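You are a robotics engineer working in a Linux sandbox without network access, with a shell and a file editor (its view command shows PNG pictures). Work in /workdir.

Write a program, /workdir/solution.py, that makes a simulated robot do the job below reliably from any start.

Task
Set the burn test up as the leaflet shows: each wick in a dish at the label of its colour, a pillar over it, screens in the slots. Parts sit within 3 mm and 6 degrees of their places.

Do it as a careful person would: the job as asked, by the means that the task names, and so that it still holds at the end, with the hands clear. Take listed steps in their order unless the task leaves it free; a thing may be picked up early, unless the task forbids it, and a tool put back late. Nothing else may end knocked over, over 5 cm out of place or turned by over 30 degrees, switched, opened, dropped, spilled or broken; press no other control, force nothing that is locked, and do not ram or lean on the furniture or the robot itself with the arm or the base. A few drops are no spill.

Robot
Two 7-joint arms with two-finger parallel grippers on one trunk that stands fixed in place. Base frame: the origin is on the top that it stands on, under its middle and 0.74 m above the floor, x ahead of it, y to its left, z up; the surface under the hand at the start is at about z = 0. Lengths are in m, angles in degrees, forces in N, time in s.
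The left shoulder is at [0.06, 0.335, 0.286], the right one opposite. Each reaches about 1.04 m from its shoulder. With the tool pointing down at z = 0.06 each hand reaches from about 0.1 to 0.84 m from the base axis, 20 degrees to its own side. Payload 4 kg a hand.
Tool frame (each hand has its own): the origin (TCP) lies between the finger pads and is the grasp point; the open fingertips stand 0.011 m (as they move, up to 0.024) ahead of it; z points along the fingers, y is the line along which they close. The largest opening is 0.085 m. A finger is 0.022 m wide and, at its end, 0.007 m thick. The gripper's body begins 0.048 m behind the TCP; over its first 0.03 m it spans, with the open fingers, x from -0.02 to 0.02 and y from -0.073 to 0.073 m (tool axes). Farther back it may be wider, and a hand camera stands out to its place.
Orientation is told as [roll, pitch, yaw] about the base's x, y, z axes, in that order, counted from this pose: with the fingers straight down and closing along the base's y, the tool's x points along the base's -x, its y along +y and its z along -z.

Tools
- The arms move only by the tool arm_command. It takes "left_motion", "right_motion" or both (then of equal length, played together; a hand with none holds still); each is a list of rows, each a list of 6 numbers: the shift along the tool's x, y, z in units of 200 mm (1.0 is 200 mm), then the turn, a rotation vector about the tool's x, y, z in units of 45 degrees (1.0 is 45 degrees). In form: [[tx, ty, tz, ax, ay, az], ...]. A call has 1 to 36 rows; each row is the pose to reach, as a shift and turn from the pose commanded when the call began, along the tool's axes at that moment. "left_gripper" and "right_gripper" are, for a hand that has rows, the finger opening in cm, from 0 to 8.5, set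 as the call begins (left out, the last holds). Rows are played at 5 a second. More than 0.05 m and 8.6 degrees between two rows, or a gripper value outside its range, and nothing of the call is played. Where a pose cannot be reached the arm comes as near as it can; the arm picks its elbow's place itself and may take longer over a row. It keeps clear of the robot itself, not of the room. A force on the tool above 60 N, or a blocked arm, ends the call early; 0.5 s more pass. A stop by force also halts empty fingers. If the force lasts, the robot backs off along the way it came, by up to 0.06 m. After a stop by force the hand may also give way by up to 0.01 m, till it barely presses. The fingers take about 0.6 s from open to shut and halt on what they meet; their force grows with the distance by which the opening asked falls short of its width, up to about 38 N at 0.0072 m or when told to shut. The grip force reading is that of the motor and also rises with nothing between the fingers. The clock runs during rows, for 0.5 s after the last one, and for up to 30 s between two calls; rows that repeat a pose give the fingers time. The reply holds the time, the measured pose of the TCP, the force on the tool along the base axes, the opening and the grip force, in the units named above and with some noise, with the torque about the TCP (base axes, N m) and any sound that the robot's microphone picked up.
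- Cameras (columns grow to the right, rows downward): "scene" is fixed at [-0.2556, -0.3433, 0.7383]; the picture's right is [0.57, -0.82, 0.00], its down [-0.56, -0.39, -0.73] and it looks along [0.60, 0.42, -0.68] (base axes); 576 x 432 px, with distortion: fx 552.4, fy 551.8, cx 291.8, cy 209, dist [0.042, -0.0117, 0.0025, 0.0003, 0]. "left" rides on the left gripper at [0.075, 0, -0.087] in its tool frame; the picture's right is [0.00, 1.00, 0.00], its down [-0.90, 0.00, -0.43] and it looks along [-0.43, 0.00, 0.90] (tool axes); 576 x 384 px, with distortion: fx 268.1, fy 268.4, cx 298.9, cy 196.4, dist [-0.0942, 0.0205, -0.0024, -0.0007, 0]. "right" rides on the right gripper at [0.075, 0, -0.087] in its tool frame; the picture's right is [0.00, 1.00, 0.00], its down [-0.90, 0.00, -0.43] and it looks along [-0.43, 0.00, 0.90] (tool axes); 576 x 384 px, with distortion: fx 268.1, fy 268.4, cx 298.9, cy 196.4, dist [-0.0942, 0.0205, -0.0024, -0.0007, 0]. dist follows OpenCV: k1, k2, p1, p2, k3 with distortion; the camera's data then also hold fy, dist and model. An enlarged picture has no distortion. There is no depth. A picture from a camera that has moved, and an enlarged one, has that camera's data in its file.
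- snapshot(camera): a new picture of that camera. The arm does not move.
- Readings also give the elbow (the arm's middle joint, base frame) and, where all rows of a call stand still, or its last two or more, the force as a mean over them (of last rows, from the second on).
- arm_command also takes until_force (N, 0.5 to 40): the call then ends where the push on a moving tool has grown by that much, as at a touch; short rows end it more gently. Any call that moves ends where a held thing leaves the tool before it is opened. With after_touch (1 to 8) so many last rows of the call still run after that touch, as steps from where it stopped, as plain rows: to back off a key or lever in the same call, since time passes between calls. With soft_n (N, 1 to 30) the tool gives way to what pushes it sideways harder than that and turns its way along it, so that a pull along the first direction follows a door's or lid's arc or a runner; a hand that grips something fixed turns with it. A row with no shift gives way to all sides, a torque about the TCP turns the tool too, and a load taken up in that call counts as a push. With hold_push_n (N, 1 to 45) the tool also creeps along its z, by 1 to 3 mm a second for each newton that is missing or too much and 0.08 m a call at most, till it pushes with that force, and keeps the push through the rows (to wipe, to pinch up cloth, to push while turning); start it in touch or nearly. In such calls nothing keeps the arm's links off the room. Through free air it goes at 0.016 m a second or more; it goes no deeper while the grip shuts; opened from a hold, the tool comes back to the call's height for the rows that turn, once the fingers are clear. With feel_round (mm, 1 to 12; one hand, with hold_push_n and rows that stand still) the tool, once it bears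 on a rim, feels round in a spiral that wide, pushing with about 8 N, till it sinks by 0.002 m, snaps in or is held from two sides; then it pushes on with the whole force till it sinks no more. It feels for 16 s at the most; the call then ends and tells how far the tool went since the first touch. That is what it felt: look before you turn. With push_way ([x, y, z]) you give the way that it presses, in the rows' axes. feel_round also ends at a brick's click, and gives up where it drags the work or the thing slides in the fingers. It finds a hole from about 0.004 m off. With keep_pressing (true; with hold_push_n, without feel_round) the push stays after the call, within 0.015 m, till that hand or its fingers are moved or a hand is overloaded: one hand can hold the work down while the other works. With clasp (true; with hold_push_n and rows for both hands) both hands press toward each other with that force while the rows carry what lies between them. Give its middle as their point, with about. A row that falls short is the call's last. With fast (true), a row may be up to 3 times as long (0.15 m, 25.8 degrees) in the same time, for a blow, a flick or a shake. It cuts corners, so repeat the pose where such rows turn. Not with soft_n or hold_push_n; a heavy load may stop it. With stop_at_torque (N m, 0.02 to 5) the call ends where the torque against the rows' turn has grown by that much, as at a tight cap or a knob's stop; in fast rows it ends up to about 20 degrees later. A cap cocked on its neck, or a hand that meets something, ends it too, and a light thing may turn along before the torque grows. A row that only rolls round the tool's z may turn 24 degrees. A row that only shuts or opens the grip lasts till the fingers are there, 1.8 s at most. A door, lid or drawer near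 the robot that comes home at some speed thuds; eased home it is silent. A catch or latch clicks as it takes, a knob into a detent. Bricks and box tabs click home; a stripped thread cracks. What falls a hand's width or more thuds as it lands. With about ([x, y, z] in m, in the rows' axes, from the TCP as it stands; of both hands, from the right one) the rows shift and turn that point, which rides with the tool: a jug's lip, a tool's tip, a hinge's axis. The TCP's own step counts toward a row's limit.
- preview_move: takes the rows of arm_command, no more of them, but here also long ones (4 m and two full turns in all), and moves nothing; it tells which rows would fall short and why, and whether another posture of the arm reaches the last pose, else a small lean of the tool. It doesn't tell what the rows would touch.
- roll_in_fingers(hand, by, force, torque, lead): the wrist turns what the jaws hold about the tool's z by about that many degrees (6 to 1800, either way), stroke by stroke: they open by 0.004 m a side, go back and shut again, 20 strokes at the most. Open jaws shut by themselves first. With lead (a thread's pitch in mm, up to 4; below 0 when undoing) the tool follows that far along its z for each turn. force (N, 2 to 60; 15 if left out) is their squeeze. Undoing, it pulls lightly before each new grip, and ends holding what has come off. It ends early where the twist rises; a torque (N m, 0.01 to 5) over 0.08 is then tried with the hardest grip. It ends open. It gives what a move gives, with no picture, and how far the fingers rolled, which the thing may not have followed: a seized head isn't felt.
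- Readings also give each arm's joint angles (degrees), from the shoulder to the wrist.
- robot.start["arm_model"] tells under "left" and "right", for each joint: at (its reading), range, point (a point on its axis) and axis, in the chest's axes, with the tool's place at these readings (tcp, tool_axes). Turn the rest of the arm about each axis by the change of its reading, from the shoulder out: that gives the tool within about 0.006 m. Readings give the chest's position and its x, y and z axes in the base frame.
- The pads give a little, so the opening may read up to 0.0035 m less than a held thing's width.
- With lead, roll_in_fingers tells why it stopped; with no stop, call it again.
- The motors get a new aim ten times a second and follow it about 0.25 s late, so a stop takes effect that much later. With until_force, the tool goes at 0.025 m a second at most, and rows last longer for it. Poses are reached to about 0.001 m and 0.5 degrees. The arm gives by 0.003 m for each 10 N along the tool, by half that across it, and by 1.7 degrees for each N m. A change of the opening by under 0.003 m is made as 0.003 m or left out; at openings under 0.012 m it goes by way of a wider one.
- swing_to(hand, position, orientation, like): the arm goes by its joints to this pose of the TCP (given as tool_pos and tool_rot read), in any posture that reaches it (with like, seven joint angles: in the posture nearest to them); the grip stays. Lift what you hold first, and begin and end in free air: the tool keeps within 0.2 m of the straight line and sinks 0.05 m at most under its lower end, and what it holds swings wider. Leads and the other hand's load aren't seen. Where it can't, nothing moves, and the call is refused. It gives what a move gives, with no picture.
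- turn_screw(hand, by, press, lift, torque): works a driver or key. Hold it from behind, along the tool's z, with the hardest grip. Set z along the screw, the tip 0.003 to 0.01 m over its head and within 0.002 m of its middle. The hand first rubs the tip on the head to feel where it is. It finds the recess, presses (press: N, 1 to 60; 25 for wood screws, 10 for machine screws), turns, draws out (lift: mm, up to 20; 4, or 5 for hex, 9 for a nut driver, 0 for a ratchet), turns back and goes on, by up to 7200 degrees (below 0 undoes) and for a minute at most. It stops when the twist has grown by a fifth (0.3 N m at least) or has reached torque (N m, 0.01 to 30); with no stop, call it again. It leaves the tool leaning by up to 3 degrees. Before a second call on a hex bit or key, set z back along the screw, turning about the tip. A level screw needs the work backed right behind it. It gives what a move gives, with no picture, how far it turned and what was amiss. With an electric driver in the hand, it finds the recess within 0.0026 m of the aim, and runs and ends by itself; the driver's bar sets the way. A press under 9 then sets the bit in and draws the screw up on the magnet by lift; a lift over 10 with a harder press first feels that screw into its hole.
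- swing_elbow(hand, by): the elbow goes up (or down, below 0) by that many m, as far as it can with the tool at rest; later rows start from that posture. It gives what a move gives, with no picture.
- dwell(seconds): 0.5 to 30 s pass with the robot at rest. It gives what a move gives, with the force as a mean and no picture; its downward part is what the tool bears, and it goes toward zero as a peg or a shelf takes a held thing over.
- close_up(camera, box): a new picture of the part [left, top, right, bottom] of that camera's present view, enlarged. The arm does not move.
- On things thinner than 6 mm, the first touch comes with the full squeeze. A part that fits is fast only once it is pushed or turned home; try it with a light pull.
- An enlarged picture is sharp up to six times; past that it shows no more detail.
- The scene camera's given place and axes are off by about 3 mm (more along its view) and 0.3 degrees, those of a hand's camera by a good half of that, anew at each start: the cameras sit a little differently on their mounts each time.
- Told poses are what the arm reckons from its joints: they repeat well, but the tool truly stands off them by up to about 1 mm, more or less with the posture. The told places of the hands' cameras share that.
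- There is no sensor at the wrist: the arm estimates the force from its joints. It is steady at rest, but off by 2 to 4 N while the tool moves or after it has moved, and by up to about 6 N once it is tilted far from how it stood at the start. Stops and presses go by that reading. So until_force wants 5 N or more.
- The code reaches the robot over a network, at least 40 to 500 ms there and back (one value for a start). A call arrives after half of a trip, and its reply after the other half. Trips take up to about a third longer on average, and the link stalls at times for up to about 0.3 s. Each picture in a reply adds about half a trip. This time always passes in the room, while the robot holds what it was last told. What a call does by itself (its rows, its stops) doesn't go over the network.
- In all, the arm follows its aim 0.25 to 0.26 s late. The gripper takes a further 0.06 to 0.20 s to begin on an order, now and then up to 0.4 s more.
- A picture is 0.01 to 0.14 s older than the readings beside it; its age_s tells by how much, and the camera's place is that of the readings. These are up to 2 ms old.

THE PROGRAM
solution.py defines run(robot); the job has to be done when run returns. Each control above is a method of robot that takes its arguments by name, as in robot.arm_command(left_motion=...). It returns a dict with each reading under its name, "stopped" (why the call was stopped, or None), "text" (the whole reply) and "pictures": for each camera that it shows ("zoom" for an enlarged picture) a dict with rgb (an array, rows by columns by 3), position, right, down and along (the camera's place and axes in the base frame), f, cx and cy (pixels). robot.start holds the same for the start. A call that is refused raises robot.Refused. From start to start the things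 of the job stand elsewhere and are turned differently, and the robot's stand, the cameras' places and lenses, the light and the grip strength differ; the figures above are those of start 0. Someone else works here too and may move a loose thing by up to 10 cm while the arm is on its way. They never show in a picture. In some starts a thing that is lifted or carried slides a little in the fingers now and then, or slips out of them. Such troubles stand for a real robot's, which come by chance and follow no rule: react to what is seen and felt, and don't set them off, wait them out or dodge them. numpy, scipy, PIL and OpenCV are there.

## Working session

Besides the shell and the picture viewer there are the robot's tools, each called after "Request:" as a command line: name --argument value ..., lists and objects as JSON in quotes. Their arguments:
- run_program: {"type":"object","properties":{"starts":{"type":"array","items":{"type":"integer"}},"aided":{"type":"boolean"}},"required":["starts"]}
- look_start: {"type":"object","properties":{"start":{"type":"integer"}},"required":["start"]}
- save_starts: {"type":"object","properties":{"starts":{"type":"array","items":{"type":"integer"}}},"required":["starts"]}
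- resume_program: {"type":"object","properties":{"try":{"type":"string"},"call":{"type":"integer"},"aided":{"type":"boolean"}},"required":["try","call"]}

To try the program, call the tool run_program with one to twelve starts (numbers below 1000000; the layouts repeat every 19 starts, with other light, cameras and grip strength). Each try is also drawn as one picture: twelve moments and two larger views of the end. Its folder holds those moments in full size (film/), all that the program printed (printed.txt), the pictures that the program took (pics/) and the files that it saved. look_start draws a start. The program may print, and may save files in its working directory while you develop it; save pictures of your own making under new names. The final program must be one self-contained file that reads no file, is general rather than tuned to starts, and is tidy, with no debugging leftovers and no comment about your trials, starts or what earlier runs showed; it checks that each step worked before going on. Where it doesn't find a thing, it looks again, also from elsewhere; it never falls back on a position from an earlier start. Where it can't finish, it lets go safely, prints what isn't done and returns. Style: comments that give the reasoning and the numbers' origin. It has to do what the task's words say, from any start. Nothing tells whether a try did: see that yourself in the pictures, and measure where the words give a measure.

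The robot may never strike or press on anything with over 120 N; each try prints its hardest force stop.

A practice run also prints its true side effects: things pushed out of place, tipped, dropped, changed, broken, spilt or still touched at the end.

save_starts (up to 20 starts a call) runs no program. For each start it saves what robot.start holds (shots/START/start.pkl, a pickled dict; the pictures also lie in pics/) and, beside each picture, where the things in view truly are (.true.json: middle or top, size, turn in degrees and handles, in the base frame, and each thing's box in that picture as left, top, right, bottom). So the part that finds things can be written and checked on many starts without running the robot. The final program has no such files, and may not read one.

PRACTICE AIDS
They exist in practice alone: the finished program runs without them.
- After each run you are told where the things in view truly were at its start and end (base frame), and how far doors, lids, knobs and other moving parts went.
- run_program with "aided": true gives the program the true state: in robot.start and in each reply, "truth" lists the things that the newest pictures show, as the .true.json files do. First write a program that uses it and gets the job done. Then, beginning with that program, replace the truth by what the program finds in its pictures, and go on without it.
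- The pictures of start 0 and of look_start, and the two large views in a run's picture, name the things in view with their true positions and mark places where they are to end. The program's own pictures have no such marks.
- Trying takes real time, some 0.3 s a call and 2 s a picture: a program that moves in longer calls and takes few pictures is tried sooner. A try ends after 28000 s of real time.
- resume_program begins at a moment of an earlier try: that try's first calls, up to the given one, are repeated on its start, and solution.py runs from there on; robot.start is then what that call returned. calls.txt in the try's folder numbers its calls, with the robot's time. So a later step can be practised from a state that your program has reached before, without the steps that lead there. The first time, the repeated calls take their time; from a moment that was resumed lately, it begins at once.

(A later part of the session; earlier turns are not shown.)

```bash
cd /workdir; cat src/g_job.py
```

```text
# ---------------------------------------------------------------------------------------------
# The job
# ---------------------------------------------------------------------------------------------
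# Where the hands take their survey pictures, above all things.
SURVEY_HEIGHT = 0.32
SWEEPS = {"left": [(0.44, 0.48), (0.44, 0.30), (0.33, 0.26), (0.22, 0.30), (0.22, 0.48), (0.33, 0.52)],
          "right": [(0.44, -0.16), (0.44, 0.02), (0.33, 0.08), (0.22, 0.04), (0.22, -0.14), (0.33, -0.18)]}
TOUCH = 7  # N; the force reading is off by up to 4 N while the arm moves
# How far short of its seat a part may be let go. A dish has only 0.6 mm of play, but one that rests
# on the recess's rim, 9 mm up, tips in when it is free. A wick that misses its seat stays 3 mm up,
# a screen that misses its slot 15 mm.
SHORT = {"dish": 10 * MM, "wick": 1.3 * MM, "pillar": 3.5 * MM, "screen": 10 * MM}
# Where the tries to seat a part aim: picture and arm together are off by up to about 1.5 mm.
AIMS = np.array([(0, 0, 0), (0.5, 0.6, 0), (-0.5, -0.6, 0), (-1, 0.6, 0), (1, -0.6, 0), (0, 1.3, 0), (0, -1.3, 0)]) * MM
# The seats themselves keep a part within the task's 3 mm and 6 degrees: the loosest, a slot, lets a
# screen lean by 3.6 degrees, which moves its middle by 2.4 mm, and the pictures add up to 1.5 mm.
# A part that has missed its seat stands over 3 mm too high or leans by 6 degrees or more.
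MOST_ASIDE, MOST_UP, MOST_TILT = 4 * MM, 3 * MM, 5
MOST_TROUBLES, MOST_MOVES = 14, 35


def box_round(part, margin):
    points = HULLS[part.kind]
    return place(part.pose, corners(points.min(axis=0) - margin, points.max(axis=0) + margin))


def sits(part, goal):
    """Whether a part is at its place; a screen may face either way."""
    off = part.middle - goal.middle
    turned = angle_between(part.pose[:3, 0], goal.pose[:3, 0]) if part.kind == "screen" else 0
    return (part.name == goal.name and np.hypot(*off[:2]) < MOST_ASIDE and abs(off[2]) < MOST_UP
            and max(tilt_of(part.pose), min(turned, 180 - turned)) < MOST_TILT)


class Job:
    def __init__(self, robot):
        self.robot, self.arms = robot, [Arm(robot, hand) for hand in HANDS]
        self.room, self.slabs, self.outline = None, {}, None
        # Seats are parts in the slab's frame, in the order of the leaflet.
        self.seats, self.filled, self.loose = [], set(), []
        self.misses = []  # where a part was looked or reached for in vain
        self.surveys = self.moves = 0

    # What is known
    def on_slab(self, seat, slab=None):
        return Part(seat.kind, (self.slabs["left"] if slab is None else slab) @ seat.pose, seat.colour)

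    def open_seats(self, kind=None):
        return [seat for seat in self.seats if seat not in self.filled and kind in (None, seat.kind)]

    def stack_of(self, seat):
        """The seats of dish, wick and pillar at one label."""
        return [other for other in self.seats if other.pose[0, 3] == seat.pose[0, 3]]

    def space(self, arm, without=None, other_at=None):
        """The room for an arm, with the other hand at that pose or else parked."""
        parts = [part for part in self.loose if part is not without] + [self.on_slab(seat) for seat in self.filled]
        other = self.other(arm)
        return Space(self.room, arm, other.spheres(other.park if other_at is None else other_at), parts)

    def spaces(self, without):
        return [self.space(arm, without) for arm in self.arms]

    def other(self, arm):
        return self.arms[arm is self.arms[0]]

    def travel(self, arm, goal):
        """Takes an open hand to a pose."""
        route = self.space(arm, other_at=self.other(arm).tool).route(goal)
        if not route:
            raise Trouble(f"the {arm.hand} arm finds no free way")
        start, end, like = route
        if start[2, 3] > arm.aim[2, 3]:
            arm.move([start])
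        arm.swing(end, like)
        if end[2, 3] > goal[2, 3]:
            arm.move([goal])

    def make_way_for(self, arm):
        other = self.other(arm)
        if not other.parked:
            self.travel(other, other.park)

    # Looking
    def sweep(self, arm):
        """Wide pictures of the arm's half of the table; each new survey looks from other sides."""
        heading, views = (0, 40, -40)[self.surveys % 3], []
        poses = [upright_tool((x, y, SURVEY_HEIGHT), heading) for x, y in SWEEPS[arm.hand]]
        arm.follow([raised(arm.aim, SURVEY_HEIGHT)], **{f"{arm.hand}_gripper": 100 * OPEN})
        arm.swing(poses[0], arm.posture(poses[0]))
        for pose in poses:
            arm.follow([pose])
            views.append(arm.look())
        arm.follow([arm.park])
        return views

    def circle(self, arm, point):
        """Takes the hand to three sides of a point, above all parts. Yields a wide picture from each."""
        for heading in (80, 0, -80):
            pose = upright_tool((*point[:2], SWING_HEIGHTS[0]), heading)
            if self.space(arm).route(pose):
                self.make_way_for(arm)
                self.travel(arm, pose)
                yield arm.look()

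    def survey(self):
        """Finds the slab and the loose parts, and looks whether the others are still in their places."""
        views = [view for arm in sorted(self.arms, key=lambda arm: arm.parked) for view in self.sweep(arm)]
        self.surveys += 1
        self.locate_slab(views)
        self.gather(views)
        for seat in self.open_seats():
            for part in [part for part in self.loose if sits(part, self.on_slab(seat))]:
                self.loose.remove(part)
                self.filled.add(seat)
                if seat.kind == "pillar":  # it hides its dish and all but the tip of its wick
                    self.filled.update(self.stack_of(seat))
        if self.exposed() and not self.inspect(self.exposed()):
            self.gather(views)
        for part in list(self.loose):
            if may_be_reversed(part) and lies(part.pose):
                self.tell_ends(part)

    def locate_slab(self, views):
        """Finds the slab, reads its labels, and calibrates each hand's camera on it."""
        found = find_slab(views)
        if not found:
            raise Trouble("the slab is not in sight")
        slab, labels = found
        if not self.seats:
            self.room, self.outline = Room(views, slab, map(Arm.column, self.arms)), slab_outline(labels)
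            self.seats = [Part(kind, pose_of((x, RECESS_Y, SEATED[kind])), colour if kind == "wick" else "")
                          for kind in ("dish", "wick", "pillar") for x, colour in zip(RECESS_X, labels)]
            self.seats += [Part("screen", pose_of((x, SLOT_Y, SEATED["screen"]), about("z", 90))) for x in SLOT_X]
        ends = np.outer([-1, 1], [SLAB_HALF[0], 0, 0])
        if not self.slabs or gap_between(place(slab, ends), place(self.slabs["left"], ends)).max() > 4 * MM:
            self.slabs = dict.fromkeys(HANDS, slab)
            for arm in self.arms:
                own = [view for view in views if view.hand == arm.hand] + list(self.circle(arm, slab[:3, 3]))
                self.slabs[arm.hand] = calibrate(own, self.outline, slab)

    def gather(self, views):
        """Finds a loose part for each open seat. What was twice sought in vain at its spot comes last."""
        def doubts(part):
            return sum(gap_between(miss, part.middle) < 20 * MM for miss in self.misses) // 2

        def chosen(found, seats):
            wanted, parts = [seat.colour for seat in seats], []
            for part in sorted(found, key=doubts):
                known = [other for other in placed + parts if other.kind == part.kind and other.colour == part.colour]
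                if part.colour in wanted and all(gap_between(other.middle, part.middle) > 15 * MM for other in known):
                    wanted.remove(part.colour)
                    parts.append(part)
            return parts

        self.loose, placed = [], [self.on_slab(seat) for seat in self.filled]
        for kind in HALF:
            seats = self.open_seats(kind)
            found = find_parts(kind, views, self.room) if seats else []
            parts = chosen(found, seats)
            if len(parts) < len(seats) or any(map(doubts, parts)):
                parts = chosen(found + find_strays(kind, views, self.room), seats)
            self.loose += parts
        self.room.furnish(self.slabs["left"], self.loose)
        self.loose = [self.room.rested(part) for part in self.loose]

    def tell_ends(self, part):
        """Looks at one end of a lying pillar or dish from about 45 degrees, to see which end it is."""
        heading = np.degrees(np.arctan2(part.pose[1, 2], part.pose[0, 2]))
        poses = [upright_tool(part.middle + about("z", way) @ [0.14, 0, 0.12], way)
                 for way in heading + np.array([0, 30, -30, 180, 150, 210])]
        for space, pose in sorted(itertools.product(map(self.space, self.arms), poses),
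                                  key=lambda option: option[0].cost(option[1], hand_boxes(OPEN, OPEN))):
            if space.route(pose):
                self.make_way_for(space.arm)
                self.travel(space.arm, pose)
                part.pose = self.sighted(part, space.arm.look(box_round(part, 8 * MM))).pose
                return

    def slab_in(self, views, hidden_by=()):
        """The slab as one hand sees it just now. Only its part in the pictures is exact."""
        known = self.slabs[views[0].hand]
        slab, edges = fit(self.outline, known, views, (1.5, 1.5, 0.3, 0, 0, 0.3), known[:3, 3], hidden_by=hidden_by)
        if score_of(edges) < 0.3:
            raise Trouble("the slab is not where it was")
        return slab

    def sighted(self, part, view):
        """The part as a close picture shows it. What rests flat has a known height and tilt."""
        flat = tilt_of(part.pose) < 1 or lies(part.pose)
        seen, score = refit(part, [view], (3, 3, 0.7, 0.7, 0.7, 2) if flat else (3, 3, 2, 2, 2, 2))
        if score < SEEN_FREE:
            seen, score = refit(seen, [view], (6, 6, 3, 3, 3, 5))
        if score < SEEN_FREE:
            self.misses.append(part.middle)
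            raise Trouble(f"the {part.name} is not where it was")
        return right_way_round(seen, view) if may_be_reversed(seen) else seen

    def exposed(self):
        """The filled seats but for those whose dish or wick a pillar hides, and holds."""
        pillars = [part for part in self.loose + [self.on_slab(seat) for seat in self.filled] if part.kind == "pillar"]
        return [seat for seat in self.seats if seat in self.filled and not (seat.kind in ("dish", "wick") and any(
            gap_between(self.on_slab(seat).middle[:2], pillar.middle[:2]) < 10 * MM for pillar in pillars))]

    def close_look(self, arm, seat):
        """A picture of a seat's part, without what the parts on the camera's side of it hide."""
        view = arm.look(box_round(self.on_slab(seat), 8 * MM))
        eye = place(inverse(self.slabs["left"]), view.camera[:3, 3])
        for other in self.filled:
            if (other.pose[0, 3] - seat.pose[0, 3]) * (eye[0] - other.pose[0, 3]) > 0:
                view.cover(view.clear, box_round(self.on_slab(other), 4 * MM))
        return view

    def inspect(self, seats, first=None):
        """Looks at filled seats from several sides, as one picture hardly shows a lean toward the
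        camera. A part that is askew becomes loose again. Returns whether none is missing."""
        middle = np.mean([self.on_slab(seat).middle for seat in seats], axis=0)
        # An arm reaches best at about 0.4 m from its shoulder.
        arms = sorted(self.arms, key=lambda arm: abs(gap_between(arm.model_points[0], middle) - 0.4))
        for arm in [first, self.other(first)] if first else arms:
            shots = [[wide] + [self.close_look(arm, seat) for seat in seats] for wide in self.circle(arm, middle)]
            if len(shots) >= 2:
                break
        else:
            raise Trouble("there is no free way to look at the slab")
        wides, *closes = zip(*shots)
        slab, all_there = self.slab_in(wides), True
        for seat, views in zip(seats, closes):
            goal = self.on_slab(seat, slab)
            pose, edges = fit(outline_of(goal), goal.pose, views, (2, 2, 2, 5, 5, 1), goal.pose[:3, 3])
            seen, there = Part(goal.kind, pose, goal.colour), bool(score_of(edges) > SEEN_PARTLY)
            if there and seat.kind == "pillar":
                seen = right_way_round(seen, views[0])
            if not (there and sits(seen, goal)):
                print(f"A {seat.name} is {'askew' if there else 'not at its place'}.")
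                self.filled.remove(seat)
                self.loose += [seen] * there
                all_there &= there
            elif seat.kind == "pillar" and lacks_wick(seen, views):
                print("A pillar has no wick in it.")
                self.filled -= {other for other in self.stack_of(seat) if other.kind != "dish"}
                self.loose.append(seen)
                all_there = False
        return all_there

    # Handling
    def take(self, plan, seen):
        """Grips the part where it has just been seen."""
        arm, grip = plan.arm, plan.grip
        plan.source = seen.pose @ inverse(plan.part.pose) @ plan.source
        grasp = grasp_of(self.room, plan.part, plan.source, plan.lean)
        plan.grasp = plan.grasp if grasp is None else grasp
        pick = plan.source @ plan.grasp
        arm.move([backed(pick)], **{f"{arm.hand}_gripper": 100 * grip.wide})
        if plan.part.fallen or lies(seen.pose) and seen.kind == "wick":
            # It may lie only 3 mm high, and the arm's height is only good to 1 mm: feel for the ground,
            # down to 3 mm under the part. Next to cloth the plan has kept the pads a few mm too high.
            # Then rise by 0.5 mm, and by as much as the fingertips advance when they close.
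            advance = tip_of(grip.width) - tip_of(grip.wide)
            pads, under = place(pick, box_points(grip.boxes[TIPS])), place(seen.pose, HULLS[seen.kind])[:, 2].min()
            way = np.clip(pads[..., 2].min() - under, FLOOR, 8 * MM) + 3 * MM + advance
            arm.move([shifted(pick, 2 * MM * UP)], step=0.005, until_force=TOUCH + 3)
            arm.follow([shifted(pick, -way * UP)], step=0.6 * MM, until_force=TOUCH)
            arm.move([shifted(pick, (arm.tool[2, 3] - pick[2, 3] + 0.5 * MM + advance) * UP)])
        else:
            arm.move([pick], step=0.005, until_force=TOUCH + 3)
        plan.grasp = inverse(plan.source) @ arm.tool
        arm.grip(grip.shut)
        if not self.holds(plan):
            self.misses.append(seen.middle)
            raise Trouble(f"the fingers missed the {seen.name}")

    @staticmethod
    def holds(plan):
        """Empty fingers reach the opening asked; the pads give by up to 3.5 mm."""
        return plan.grip.shut + 1.2 * MM < plan.arm.gap < plan.grip.width + 2.5 * MM

    def measure(self, plan, target):
        """Updates the grasp from a picture of the held part over its seat, and returns the target
        as that picture shows it."""
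        arm = plan.arm
        held = Part(plan.part.kind, arm.tool @ inverse(plan.grasp), plan.part.colour)
        round_seat = target[:3, 3] + corners((-0.05, -0.05, 0.01), (0.05, 0.05, 0.01))
        view = arm.look(np.vstack([box_round(held, 5 * MM), round_seat]))
        held.pose = view.tool @ inverse(plan.grasp)
        held, score = in_fingers(held, view)
        if not self.holds(plan) or score < SEEN_PARTLY:
            raise Trouble(f"the {held.name} is not in the fingers as it was")
        plan.grasp = inverse(held.pose) @ view.tool
        slab = self.slab_in([view], [place(held.pose, HULLS[held.kind])])
        return slab @ inverse(self.slabs["left"]) @ plan.target

    def lower(self, plan, target):
        """Lets the part down by touch, to 2 mm past the target. Returns how high it stays over that."""
        arm = plan.arm
        way = (arm.tool @ inverse(plan.grasp))[2, 3] - target[2, 3] + 2 * MM
        arm.follow([shifted(arm.aim, -way * UP)], step=max(way / 35, 1.5 * MM), until_force=TOUCH)
        return (arm.tool @ inverse(plan.grasp))[2, 3] - target[2, 3]

    def hook_in(self, plan, target):
        """The slot has no chamfer and less play than the arm strays by. So one corner goes in first,
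        6 mm deep. It is slid 1.5 mm further than the slot's end lets it (about 4 N), and the screen is
        stood up about it, guided by the walls. Returns whether all that went freely."""
        if self.lower(plan, corner_first(target, 4 * MM)) > 0.5 * MM:
            return False
        way = [corner_first(target, 6 * MM, -2 * MM, lean) for lean in (12, 9, 6, 3, 0)]
        return not plan.arm.follow(way @ plan.grasp, step=2 * MM, until_force=2 * TOUCH)

    def seat(self, plan):
        """Brings the held part from over its seat into it. Each new try aims a little to one side."""
        arm, kind, target = plan.arm, plan.part.kind, plan.target
        for aim in AIMS:
            for _ in range(2):
                target = self.measure(plan, target) @ pose_of(aim)
                arm.move([poised(kind, target) @ plan.grasp], until_force=2 * TOUCH)
            if (kind != "screen" or self.hook_in(plan, target)) and self.lower(plan, target) < SHORT[kind]:
                return
            arm.move([raised(arm.aim, (poised(kind, target) @ plan.grasp)[2, 3] + 5 * MM)])
        raise Trouble(f"the {plan.part.name} does not go in")

    def put_back(self, plan):
        """Takes a held part back along its way and sets it down where it came from, or below that."""
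        arm = plan.arm
        self.make_way_for(arm)
        nearest = np.argmin([gap_between(pose[:2, 3], arm.tool[:2, 3]) for pose in plan.carry])
        arm.follow([*plan.carry[nearest::-1], shifted(plan.source, 20 * MM * UP) @ plan.grasp], until_force=TOUCH + 8)
        over_ground = self.room.clearance(place(plan.source, HULLS[plan.part.kind])).min()
        self.lower(plan, shifted(plan.source, -max(over_ground, 0) * UP))

    def release(self, plan, back=HOVER):
        """Opens at rest, draws back along the fingers, and opens wide to clear the camera's view."""
        plan.arm.grip(plan.grip.wide)
        plan.arm.follow([backed(plan.arm.aim, back)], step=0.015)
        plan.arm.grip(OPEN)

    def transfer(self, plan, seats, giver=None):
        """Takes a part from where it lies, or from the hand that follows the plan giver, to its goal:
        one of the seats, a station or the other hand. Then looks how it ended up."""
        arm, seat = plan.arm, seats.get(plan.goal)
        if not giver:
            self.make_way_for(arm)
        self.travel(arm, backed(plan.source @ plan.grasp))
        seen = self.sighted(plan.part, arm.look(box_round(plan.part, 8 * MM)))
        if angle_between(seen.pose[:3, 2], plan.part.pose[:3, 2]) > 15:
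            if giver:
                raise Trouble("the screen has turned in the fingers")
            plan.part.pose = seen.pose  # the next step plans anew
            return
        try:
            self.take(plan, seen)
            if giver:
                self.release(giver, WITHDRAWN)
                self.make_way_for(arm)
            # The arm follows late and would cut the corner, so it waits two rows at the top of the lift.
            arm.move(plan.carry[:1] * 2 + plan.carry, step=0.025, turn=6)
            if plan.onward:
                arm.move([plan.target @ plan.grasp])
                self.loose[self.loose.index(plan.part)] = plan.goal
                self.transfer(plan.onward, seats, plan)
                return
            if seat:
                self.seat(plan)
            else:
                arm.move([shifted(plan.target, 12 * MM * UP) @ plan.grasp])
                self.lower(plan, plan.target)
        except (Trouble, self.robot.Refused):
            if self.holds(plan):
                self.put_back(plan)
            if arm.gap < OPEN - 2 * MM:
                self.release(plan)
            raise
        self.release(plan)
        self.loose.remove(plan.part)
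        if seat:
            self.filled.add(seat)
            if not self.inspect([seat], arm):
                raise Trouble("a part is missing")
        else:
            put = Part(plan.goal.kind, plan.target, plan.goal.colour)
            self.loose.append(self.room.rested(self.sighted(put, arm.look(box_round(put, 15 * MM)))))

    def step(self):
        """Moves one part of the kind that is due. What has fallen on the slab and may hide or pin
        a part that comes before it is cleared away first."""
        kind = self.open_seats()[0].kind
        for part in self.loose:
            if np.all(np.abs(place(inverse(self.slabs["left"]), part.middle)[:2]) < SLAB_HALF):
                if part.fallen:
                    kind = part.kind
                elif part.kind == "pillar" or part.kind == "wick" and kind == "dish":
                    plan = aside_plan(self.spaces, part)
                    if plan:
                        self.transfer(plan, {})
                        return self.survey()
        seats = {self.on_slab(seat): seat for seat in self.open_seats(kind)}
        parts = [part for part in self.loose if part.kind == kind]
        if not parts:
            raise Trouble(f"a {self.open_seats(kind)[0].name} is not in sight")
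        plan = next_plan(self.spaces, parts, list(seats))
        if not plan:
            self.misses += [part.middle for part in parts]
            raise Trouble(f"there is no free way to move a {kind}")
        return self.transfer(plan, seats)

    def work(self):
        self.survey()
        while self.open_seats() and self.moves < MOST_MOVES:
            self.moves += 1
            self.step()
            if not self.open_seats():
                self.inspect(self.exposed())


def run(robot):
    job = Job(robot)
    for _ in range(MOST_TROUBLES):
        try:
            job.work()
            break
        except (Trouble, robot.Refused) as trouble:
            print(f"Trouble: {trouble}")
    for arm in job.arms:
        arm.follow([raised(arm.aim, SURVEY_HEIGHT)])
    if job.seats and not job.open_seats():
        print("The burn test is set up.")
    else:
        print("Not done:", ", ".join(seat.name for seat in job.open_seats()) or "all of it")
```

```bash
cd /workdir; cat src/e_arm.py; cat dev/tplan.py; cat dev/rj.py; cat dev/mk.sh; ls runs/033_start108 | head -50
```

```text
# ---------------------------------------------------------------------------------------------
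# An arm: a model of its joints, and the calls that move it
# ---------------------------------------------------------------------------------------------
# Joint angles within which rows are followed without the elbow swinging out: well inside the
# stated ranges, and 12 degrees or more from the straight wrist.
JOINT_LOW, JOINT_HIGH = np.array([-165, -115, -120, 22, -140, 10, -142]), np.array([165, 115, 120, 143, 140, 110, 142])
SWIVELS = (0, 15, -15, 30, -30, 45, -45, 60, -60)
PARKS = {"left": (0.33, 0.52, 0.36), "right": (0.36, -0.30, 0.36)}  # where one hand waits while the other works
OPEN = 85 * MM
WIDE_BOX = [110, 0, 488, 252]  # all of a hand camera's view that lies ahead of the fingers


class Trouble(Exception):
    """A step did not work. The job looks at the table again and goes on from what it finds."""


def split(start, goals, step, turn):
    """Poses from start through the goals, at most that step and turn apart."""
    poses = []
    for a, b in itertools.pairwise([start, *goals]):
        twist = np.append(b[:3, 3] - a[:3, 3], Rotation.from_matrix(b[:3, :3] @ a[:3, :3].T).as_rotvec())
        count = int(max(np.linalg.norm(twist[:3]) / step, turn_between(a, b) / turn)) + 1
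        poses += [twisted(a, twist * (i + 1) / count, a[:3, 3]) for i in range(count)]
    return poses


def upright_tool(position, heading=0):
    """The fingers straight down, and the camera on the side of that heading."""
    return pose_of(position, about("z", heading + 180) @ TOOL_DOWN)


class Arm:
    def __init__(self, robot, hand):
        self.robot, self.hand = robot, hand
        start, model = robot.start, robot.start["arm_model"][hand]
        chest = pose_of(start["chest position"], np.transpose(start["chest axes"]))
        self.model_at, self.model_points = np.array(model["at"]), place(chest, np.array(model["point"]))
        self.model_axes = unit(np.array(model["axis"]) @ chest[:3, :3].T)
        self.model_tool = chest @ pose_of(model["tcp"], with_axes(model["tool_axes"]))
        self.read(start)
        self.aim, self.park = self.tool, upright_tool(PARKS[hand])
        self.lens = start["pictures"][hand]
        self.eye, self.mount = inverse(self.tool) @ camera_of(self.lens), np.eye(4)

    def read(self, reply):
        turn = Rotation.from_euler("xyz", reply[f"{self.hand}_tool_rot"], degrees=True).as_matrix()
        self.tool = pose_of(reply[f"{self.hand}_tool_pos"], turn @ TOOL_DOWN)
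        self.joints, self.gap = np.array(reply[f"{self.hand}_joint angles"]), reply[f"{self.hand}_finger_gap"]

    # The model
    def forward(self, joints):
        """The tool's pose, and a point and the direction of each joint's axis."""
        moved, points, axes = np.eye(4), [], []
        for point, axis, angle in zip(self.model_points, self.model_axes, np.radians(joints - self.model_at)):
            points.append(place(moved, point))
            axes.append(moved[:3, :3] @ axis)
            turn = cv2.Rodrigues(axis * angle)[0]
            moved = moved @ pose_of(point - turn @ point, turn)
        return moved @ self.model_tool, np.array(points), np.array(axes)

    def toward(self, joints, pose):
        """The joints after a short way to a pose. Like the robot, it moves them least."""
        for _ in range(2):
            tool, points, axes = self.forward(joints)
            slopes = np.hstack([np.cross(axes, tool[:3, 3] - points), axes])
            miss = np.append(pose[:3, 3] - tool[:3, 3], cv2.Rodrigues(pose[:3, :3] @ tool[:3, :3].T)[0])
            joints = joints + np.degrees(slopes @ np.linalg.solve(slopes.T @ slopes + 1e-6 * np.eye(6), miss))
        return joints

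    def posture(self, pose):
        """The joints for a pose, or None. The elbow stands over the line from shoulder to wrist,
        or is swung about it by as little as brings all joints into their ranges."""
        shoulder, elbow, wrist = self.model_points[[1, 3, 5]]
        upper, fore = gap_between(shoulder, elbow), gap_between(elbow, wrist)
        reach = pose[:3, 3] - gap_between(wrist, self.model_tool[:3, 3]) * pose[:3, 2] - shoulder
        bend = np.arccos(np.clip((reach @ reach - upper ** 2 - fore ** 2) / (2 * upper * fore), -1, 1))
        at_shoulder = np.arctan2(fore * np.sin(bend), upper + fore * np.cos(bend))
        pitch = np.arctan2(np.hypot(*reach[:2]), reach[2]) - at_shoulder
        swung = Rotation.from_rotvec(np.outer(SWIVELS, unit(reach)), degrees=True)
        upper_arm = swung * Rotation.from_euler("ZY", [np.arctan2(reach[1], reach[0]), pitch])
        hand = (upper_arm * Rotation.from_euler("y", bend)).inv() * Rotation.from_matrix(pose[:3, :3] * [-1, -1, 1])
        # Of the two ways to turn the shoulder, take the one with the upper arm less rolled.
        first = upper_arm.as_euler("ZYZ", degrees=True)
        first = np.where(np.abs(first[:, 2:]) > 90, first * [1, -1, 1] + [180, 0, 180], first)
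        angles = np.column_stack([first, np.full(len(first), np.degrees(bend)), hand.as_euler("ZYZ", degrees=True)])
        # The two arms are mirror images, so their rolling joints count opposite ways.
        side = -self.model_axes[0, 2]
        for joints in (angles * [-side, 1, side, 1, side, 1, side] + 180) % 360 - 180:
            if self.allows(joints, 5):
                return self.toward(joints, pose)
        return None

    @staticmethod
    def allows(joints, margin=0):
        return np.all((joints > JOINT_LOW + margin) & (joints < JOINT_HIGH - margin))

    def links(self, joints):
        """Spheres over the upper arm, the forearm and the wrist."""
        return chain(self.forward(joints)[1][[1, 3, 5, 6]], LINK_R, 0.04)

    def column(self):
        return chain([self.model_points[0] * [1, 1, 0], self.model_points[1]], LINK_R + 5 * MM, 0.03)

    def spheres(self, tool):
        """What the other arm has to keep off while this one's tool is at that pose."""
        joints = self.joints if tool is self.tool else self.posture(tool)
        hand = as_spheres(place(tool, box_points(hand_boxes(OPEN, OPEN))), 10 * MM)
        return np.vstack([self.column(), self.links(joints), hand])

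    @property
    def parked(self):
        return gap_between(self.tool[:3, 3], self.park[:3, 3]) < 0.01

    # The robot
    def follow(self, goals, step=0.035, turn=7.0, **options):
        """Moves the tool through poses in straight lines. Returns why it was stopped, or None."""
        poses, stopped = split(self.aim, goals, step, turn), None
        while poses and not stopped:
            batch, poses = poses[:36], poses[36:]
            rows = [np.append(way[:3, 3] / 0.2, Rotation.from_matrix(way[:3, :3]).as_rotvec(degrees=True) / 45).tolist()
                    for way in inverse(self.aim) @ batch]
            reply = self.robot.arm_command(**{f"{self.hand}_motion": rows}, **options)
            self.read(reply)
            # Rows count from the pose last commanded, unless the arm did not get there.
            stopped, self.aim = reply["stopped"], batch[-1]
            # A touch of 14 N, the hardest that is asked for, bends the arm by about half of this.
            off = gap_between(self.tool[:3, 3], self.aim[:3, 3]) > 8 * MM or turn_between(self.tool, self.aim) > 4
            if off and not stopped:
                stopped = "it fell short"
            if stopped:
                self.aim = self.tool
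        return stopped

    def move(self, goals, **options):
        stopped = self.follow(goals, **options)
        if stopped:
            raise Trouble(f"the {self.hand} arm was stopped: {stopped}")

    def grip(self, opening):
        """Sets the fingers. They need up to 0.4 s to begin and 0.6 s to move; rows last 0.2 s."""
        self.follow([self.aim] * 4, **{f"{self.hand}_gripper": 100 * opening})

    def swing(self, pose, like):
        turn = Rotation.from_matrix(pose[:3, :3] @ TOOL_DOWN).as_euler("xyz", degrees=True)
        reply = self.robot.swing_to(hand=self.hand, position=pose[:3, 3].tolist(), orientation=turn.tolist(),
                                    like=like.tolist())
        self.read(reply)
        self.aim = self.tool if reply["stopped"] else pose
        if reply["stopped"]:
            raise Trouble(f"the {self.hand} arm was stopped: {reply['stopped']}")

    def look(self, points=None):
        """An enlarged picture that holds these points, or the wide one."""
        box = WIDE_BOX
        if points is not None:
            local = place(inverse(self.tool @ self.eye), points)
            pixels = self.lens["f"] * local[:, :2] / np.maximum(local[:, 2:], 0.02) + [self.lens["cx"], self.lens["cy"]]
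            size = np.array(self.lens["rgb"].shape[1::-1])
            # Enlarging by over six adds nothing.
            half = size / 2 * np.clip(np.max((np.ptp(pixels, axis=0) + 16) / size), 1 / 6, 0.8)
            middle = np.clip((pixels.min(axis=0) + pixels.max(axis=0)) / 2, half, size - half)
            box = np.rint([*(middle - half), *(middle + half)]).astype(int).tolist()
        picture = self.robot.close_up(camera=self.hand, box=box)["pictures"]["zoom"]
        return View(picture, self.hand, camera_of(picture) @ inverse(self.eye), self.gap, self.mount)
exec(open('dev/tv.py').read())
class FR: pass
def setup(s):
    r=FR(); r.start=pickle.load(open(f'shots/{s}/start.pkl','rb')); A={h:Arm(r,h) for h in HANDS}
    for h,p in (('left',(0.33,0.52,0.36)),('right',(0.36,-0.30,0.36))):
        a=A[h]; a.tool=pose_of(p,about('z',180)@TOOL_DOWN); a.joints=a.posture(a.tool); a.aim=a.tool
    d=survey(s); V,M=mkviews(d); st=pickle.load(open(f'/tmp/state{s}.pkl','rb')); S=st['slab']; parts=[Part(*p) for p in st['parts']]
    R=Room([v for v in V if v.tag=='wide'],S,[a.column() for a in A.values()]); R.furnish(S,parts); parts=[R.rested(p) for p in parts]
    return A,R,S,parts
def seats(S,kind):
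    if kind=='screen': return [Part(kind,S@pose_of((x,SLOT_Y,SEATED[kind]),about('z',90))) for x in SLOT_X]
    return [Part(kind,S@pose_of((x,RECESS_Y,SEATED[kind])),c if kind=='wick' else '') for x,c in zip(RECESS_X,LAB)]
if __name__=='__main__':
  for s in eval(sys.argv[1]):
    A,R,S,parts=setup(s); placed=[]; o=[]; t=time.time()
    def spaces(part): return [Space(R,A[h],A[g].spheres(A[g].park),[p for p in parts+placed if p is not part]) for h,g in (HANDS,HANDS[::-1])]
    for kind in HALF:
        free=seats(S,kind)
        while free:
            mine=[p for p in parts if p.kind==kind]
            pl=next_plan(spaces,mine,free)
            if pl and pl.goal not in free: parts.remove(pl.part); parts.append(pl.goal); o.append('STAGE %s %d c%.1f %s'%(pl.arm.hand,pl.lean,pl.cost,np.r_[pl.goal.middle,pl.goal.pose[:3,2]].round(2))); continue
            if pl is None: o.append('NONE %s %s'%(kind,[(p.middle.round(2).tolist(),round(tilt_of(p.pose))) for p in parts if p.kind==kind])); placed+=free; parts[:]=[p for p in parts if p.kind!=kind]; break
            parts.remove(pl.part); free.remove(pl.goal); placed.append(pl.goal)
            h=place(pl.carry[0]@inverse(pl.grasp),HULLS[kind])[:,2].min()
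            if lies(pl.source): o.append(str(pl.arm.posture(pl.source@pl.grasp).round())+str(pl.arm.posture(pl.target@pl.grasp).round()))
            if lies(pl.source) or pl.cost>2: o.append('%s%s%s %d c%.1f h%d'%(kind[0],'L' if lies(pl.source) else '',pl.arm.hand[0].upper().replace('L','<').replace('R','>'),pl.lean,pl.cost,round(h*1000)))
    print(s,' | '.join(o),'%.0fs'%(time.time()-t),flush=True)
# rebuild a Job from a run
exec(open('/workdir/dev/tv.py').read())
class FR: Refused=RuntimeError
def rejob(run,n,filled,lay=None):
    s=int(run.split('start')[1])%19
    r=FR(); r.start=pickle.load(open(f'/workdir/shots/{s}/start.pkl','rb')); job=Job(r)
    for a in job.arms: a.tool=a.aim=a.park; a.joints=a.posture(a.park)
    V=looks(run,True); st=pickle.load(open(f'/workdir/runs/{run}/state{n}.pkl','rb')); st1=pickle.load(open(sorted(__import__('glob').glob(f'/workdir/runs/{run}/state?.pkl'))[0],'rb'))
    sw=[v for v in V if v.s['tag']=='sweep']; job.sweeps=[sw[i:i+12] for i in range(0,len(sw),12)]; job.V=V
    job.slabs=st['slabs']; job.room=Room(sw[:12],st1['slabs']['left'],[a.column() for a in job.arms]); job.outline=slab_outline(LAB)
    job.room.furnish(job.slabs['left'],[Part(*p) for p in st1['loose']])
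    job.loose=[Part(*p) for p in st['loose']]; job.room.furnish(job.slabs['left'],job.loose)
    job.seats=[Part(kind,pose_of((x,RECESS_Y,SEATED[kind])),c if kind=='wick' else '') for kind in ('dish','wick','pillar') for x,c in zip(RECESS_X,LAB)]
    job.seats+=[Part('screen',pose_of((x,SLOT_Y,SEATED['screen']),about('z',90))) for x in SLOT_X]
    job.filled={job.seats[i] for i in filled}
    return job
def plan(job,kind):
    goals=[job.on_slab(s) for s in job.open_seats(kind)]; parts=[p for p in job.loose if p.kind==kind]
    sp=lambda part:[job.space(a,part) for a in job.arms]
    return sp,parts,goals
#!/bin/bash
cd /workdir; if [ "$1" = final ]; then cat src/*.py > solution.py; else cat src/*.py dev/dbg.py $1 > solution.py; fi; python3 -c "import ast;ast.parse(open('/workdir/solution.py').read())"
calls.txt
film
film.png
log.txt
looks.pkl
pics
printed.txt
solution.py
state1.pkl
state10.pkl
state11.pkl
state12.pkl
state13.pkl
state2.pkl
state3.pkl
state4.pkl
state5.pkl
state6.pkl
state7.pkl
state8.pkl
state9.pkl
```

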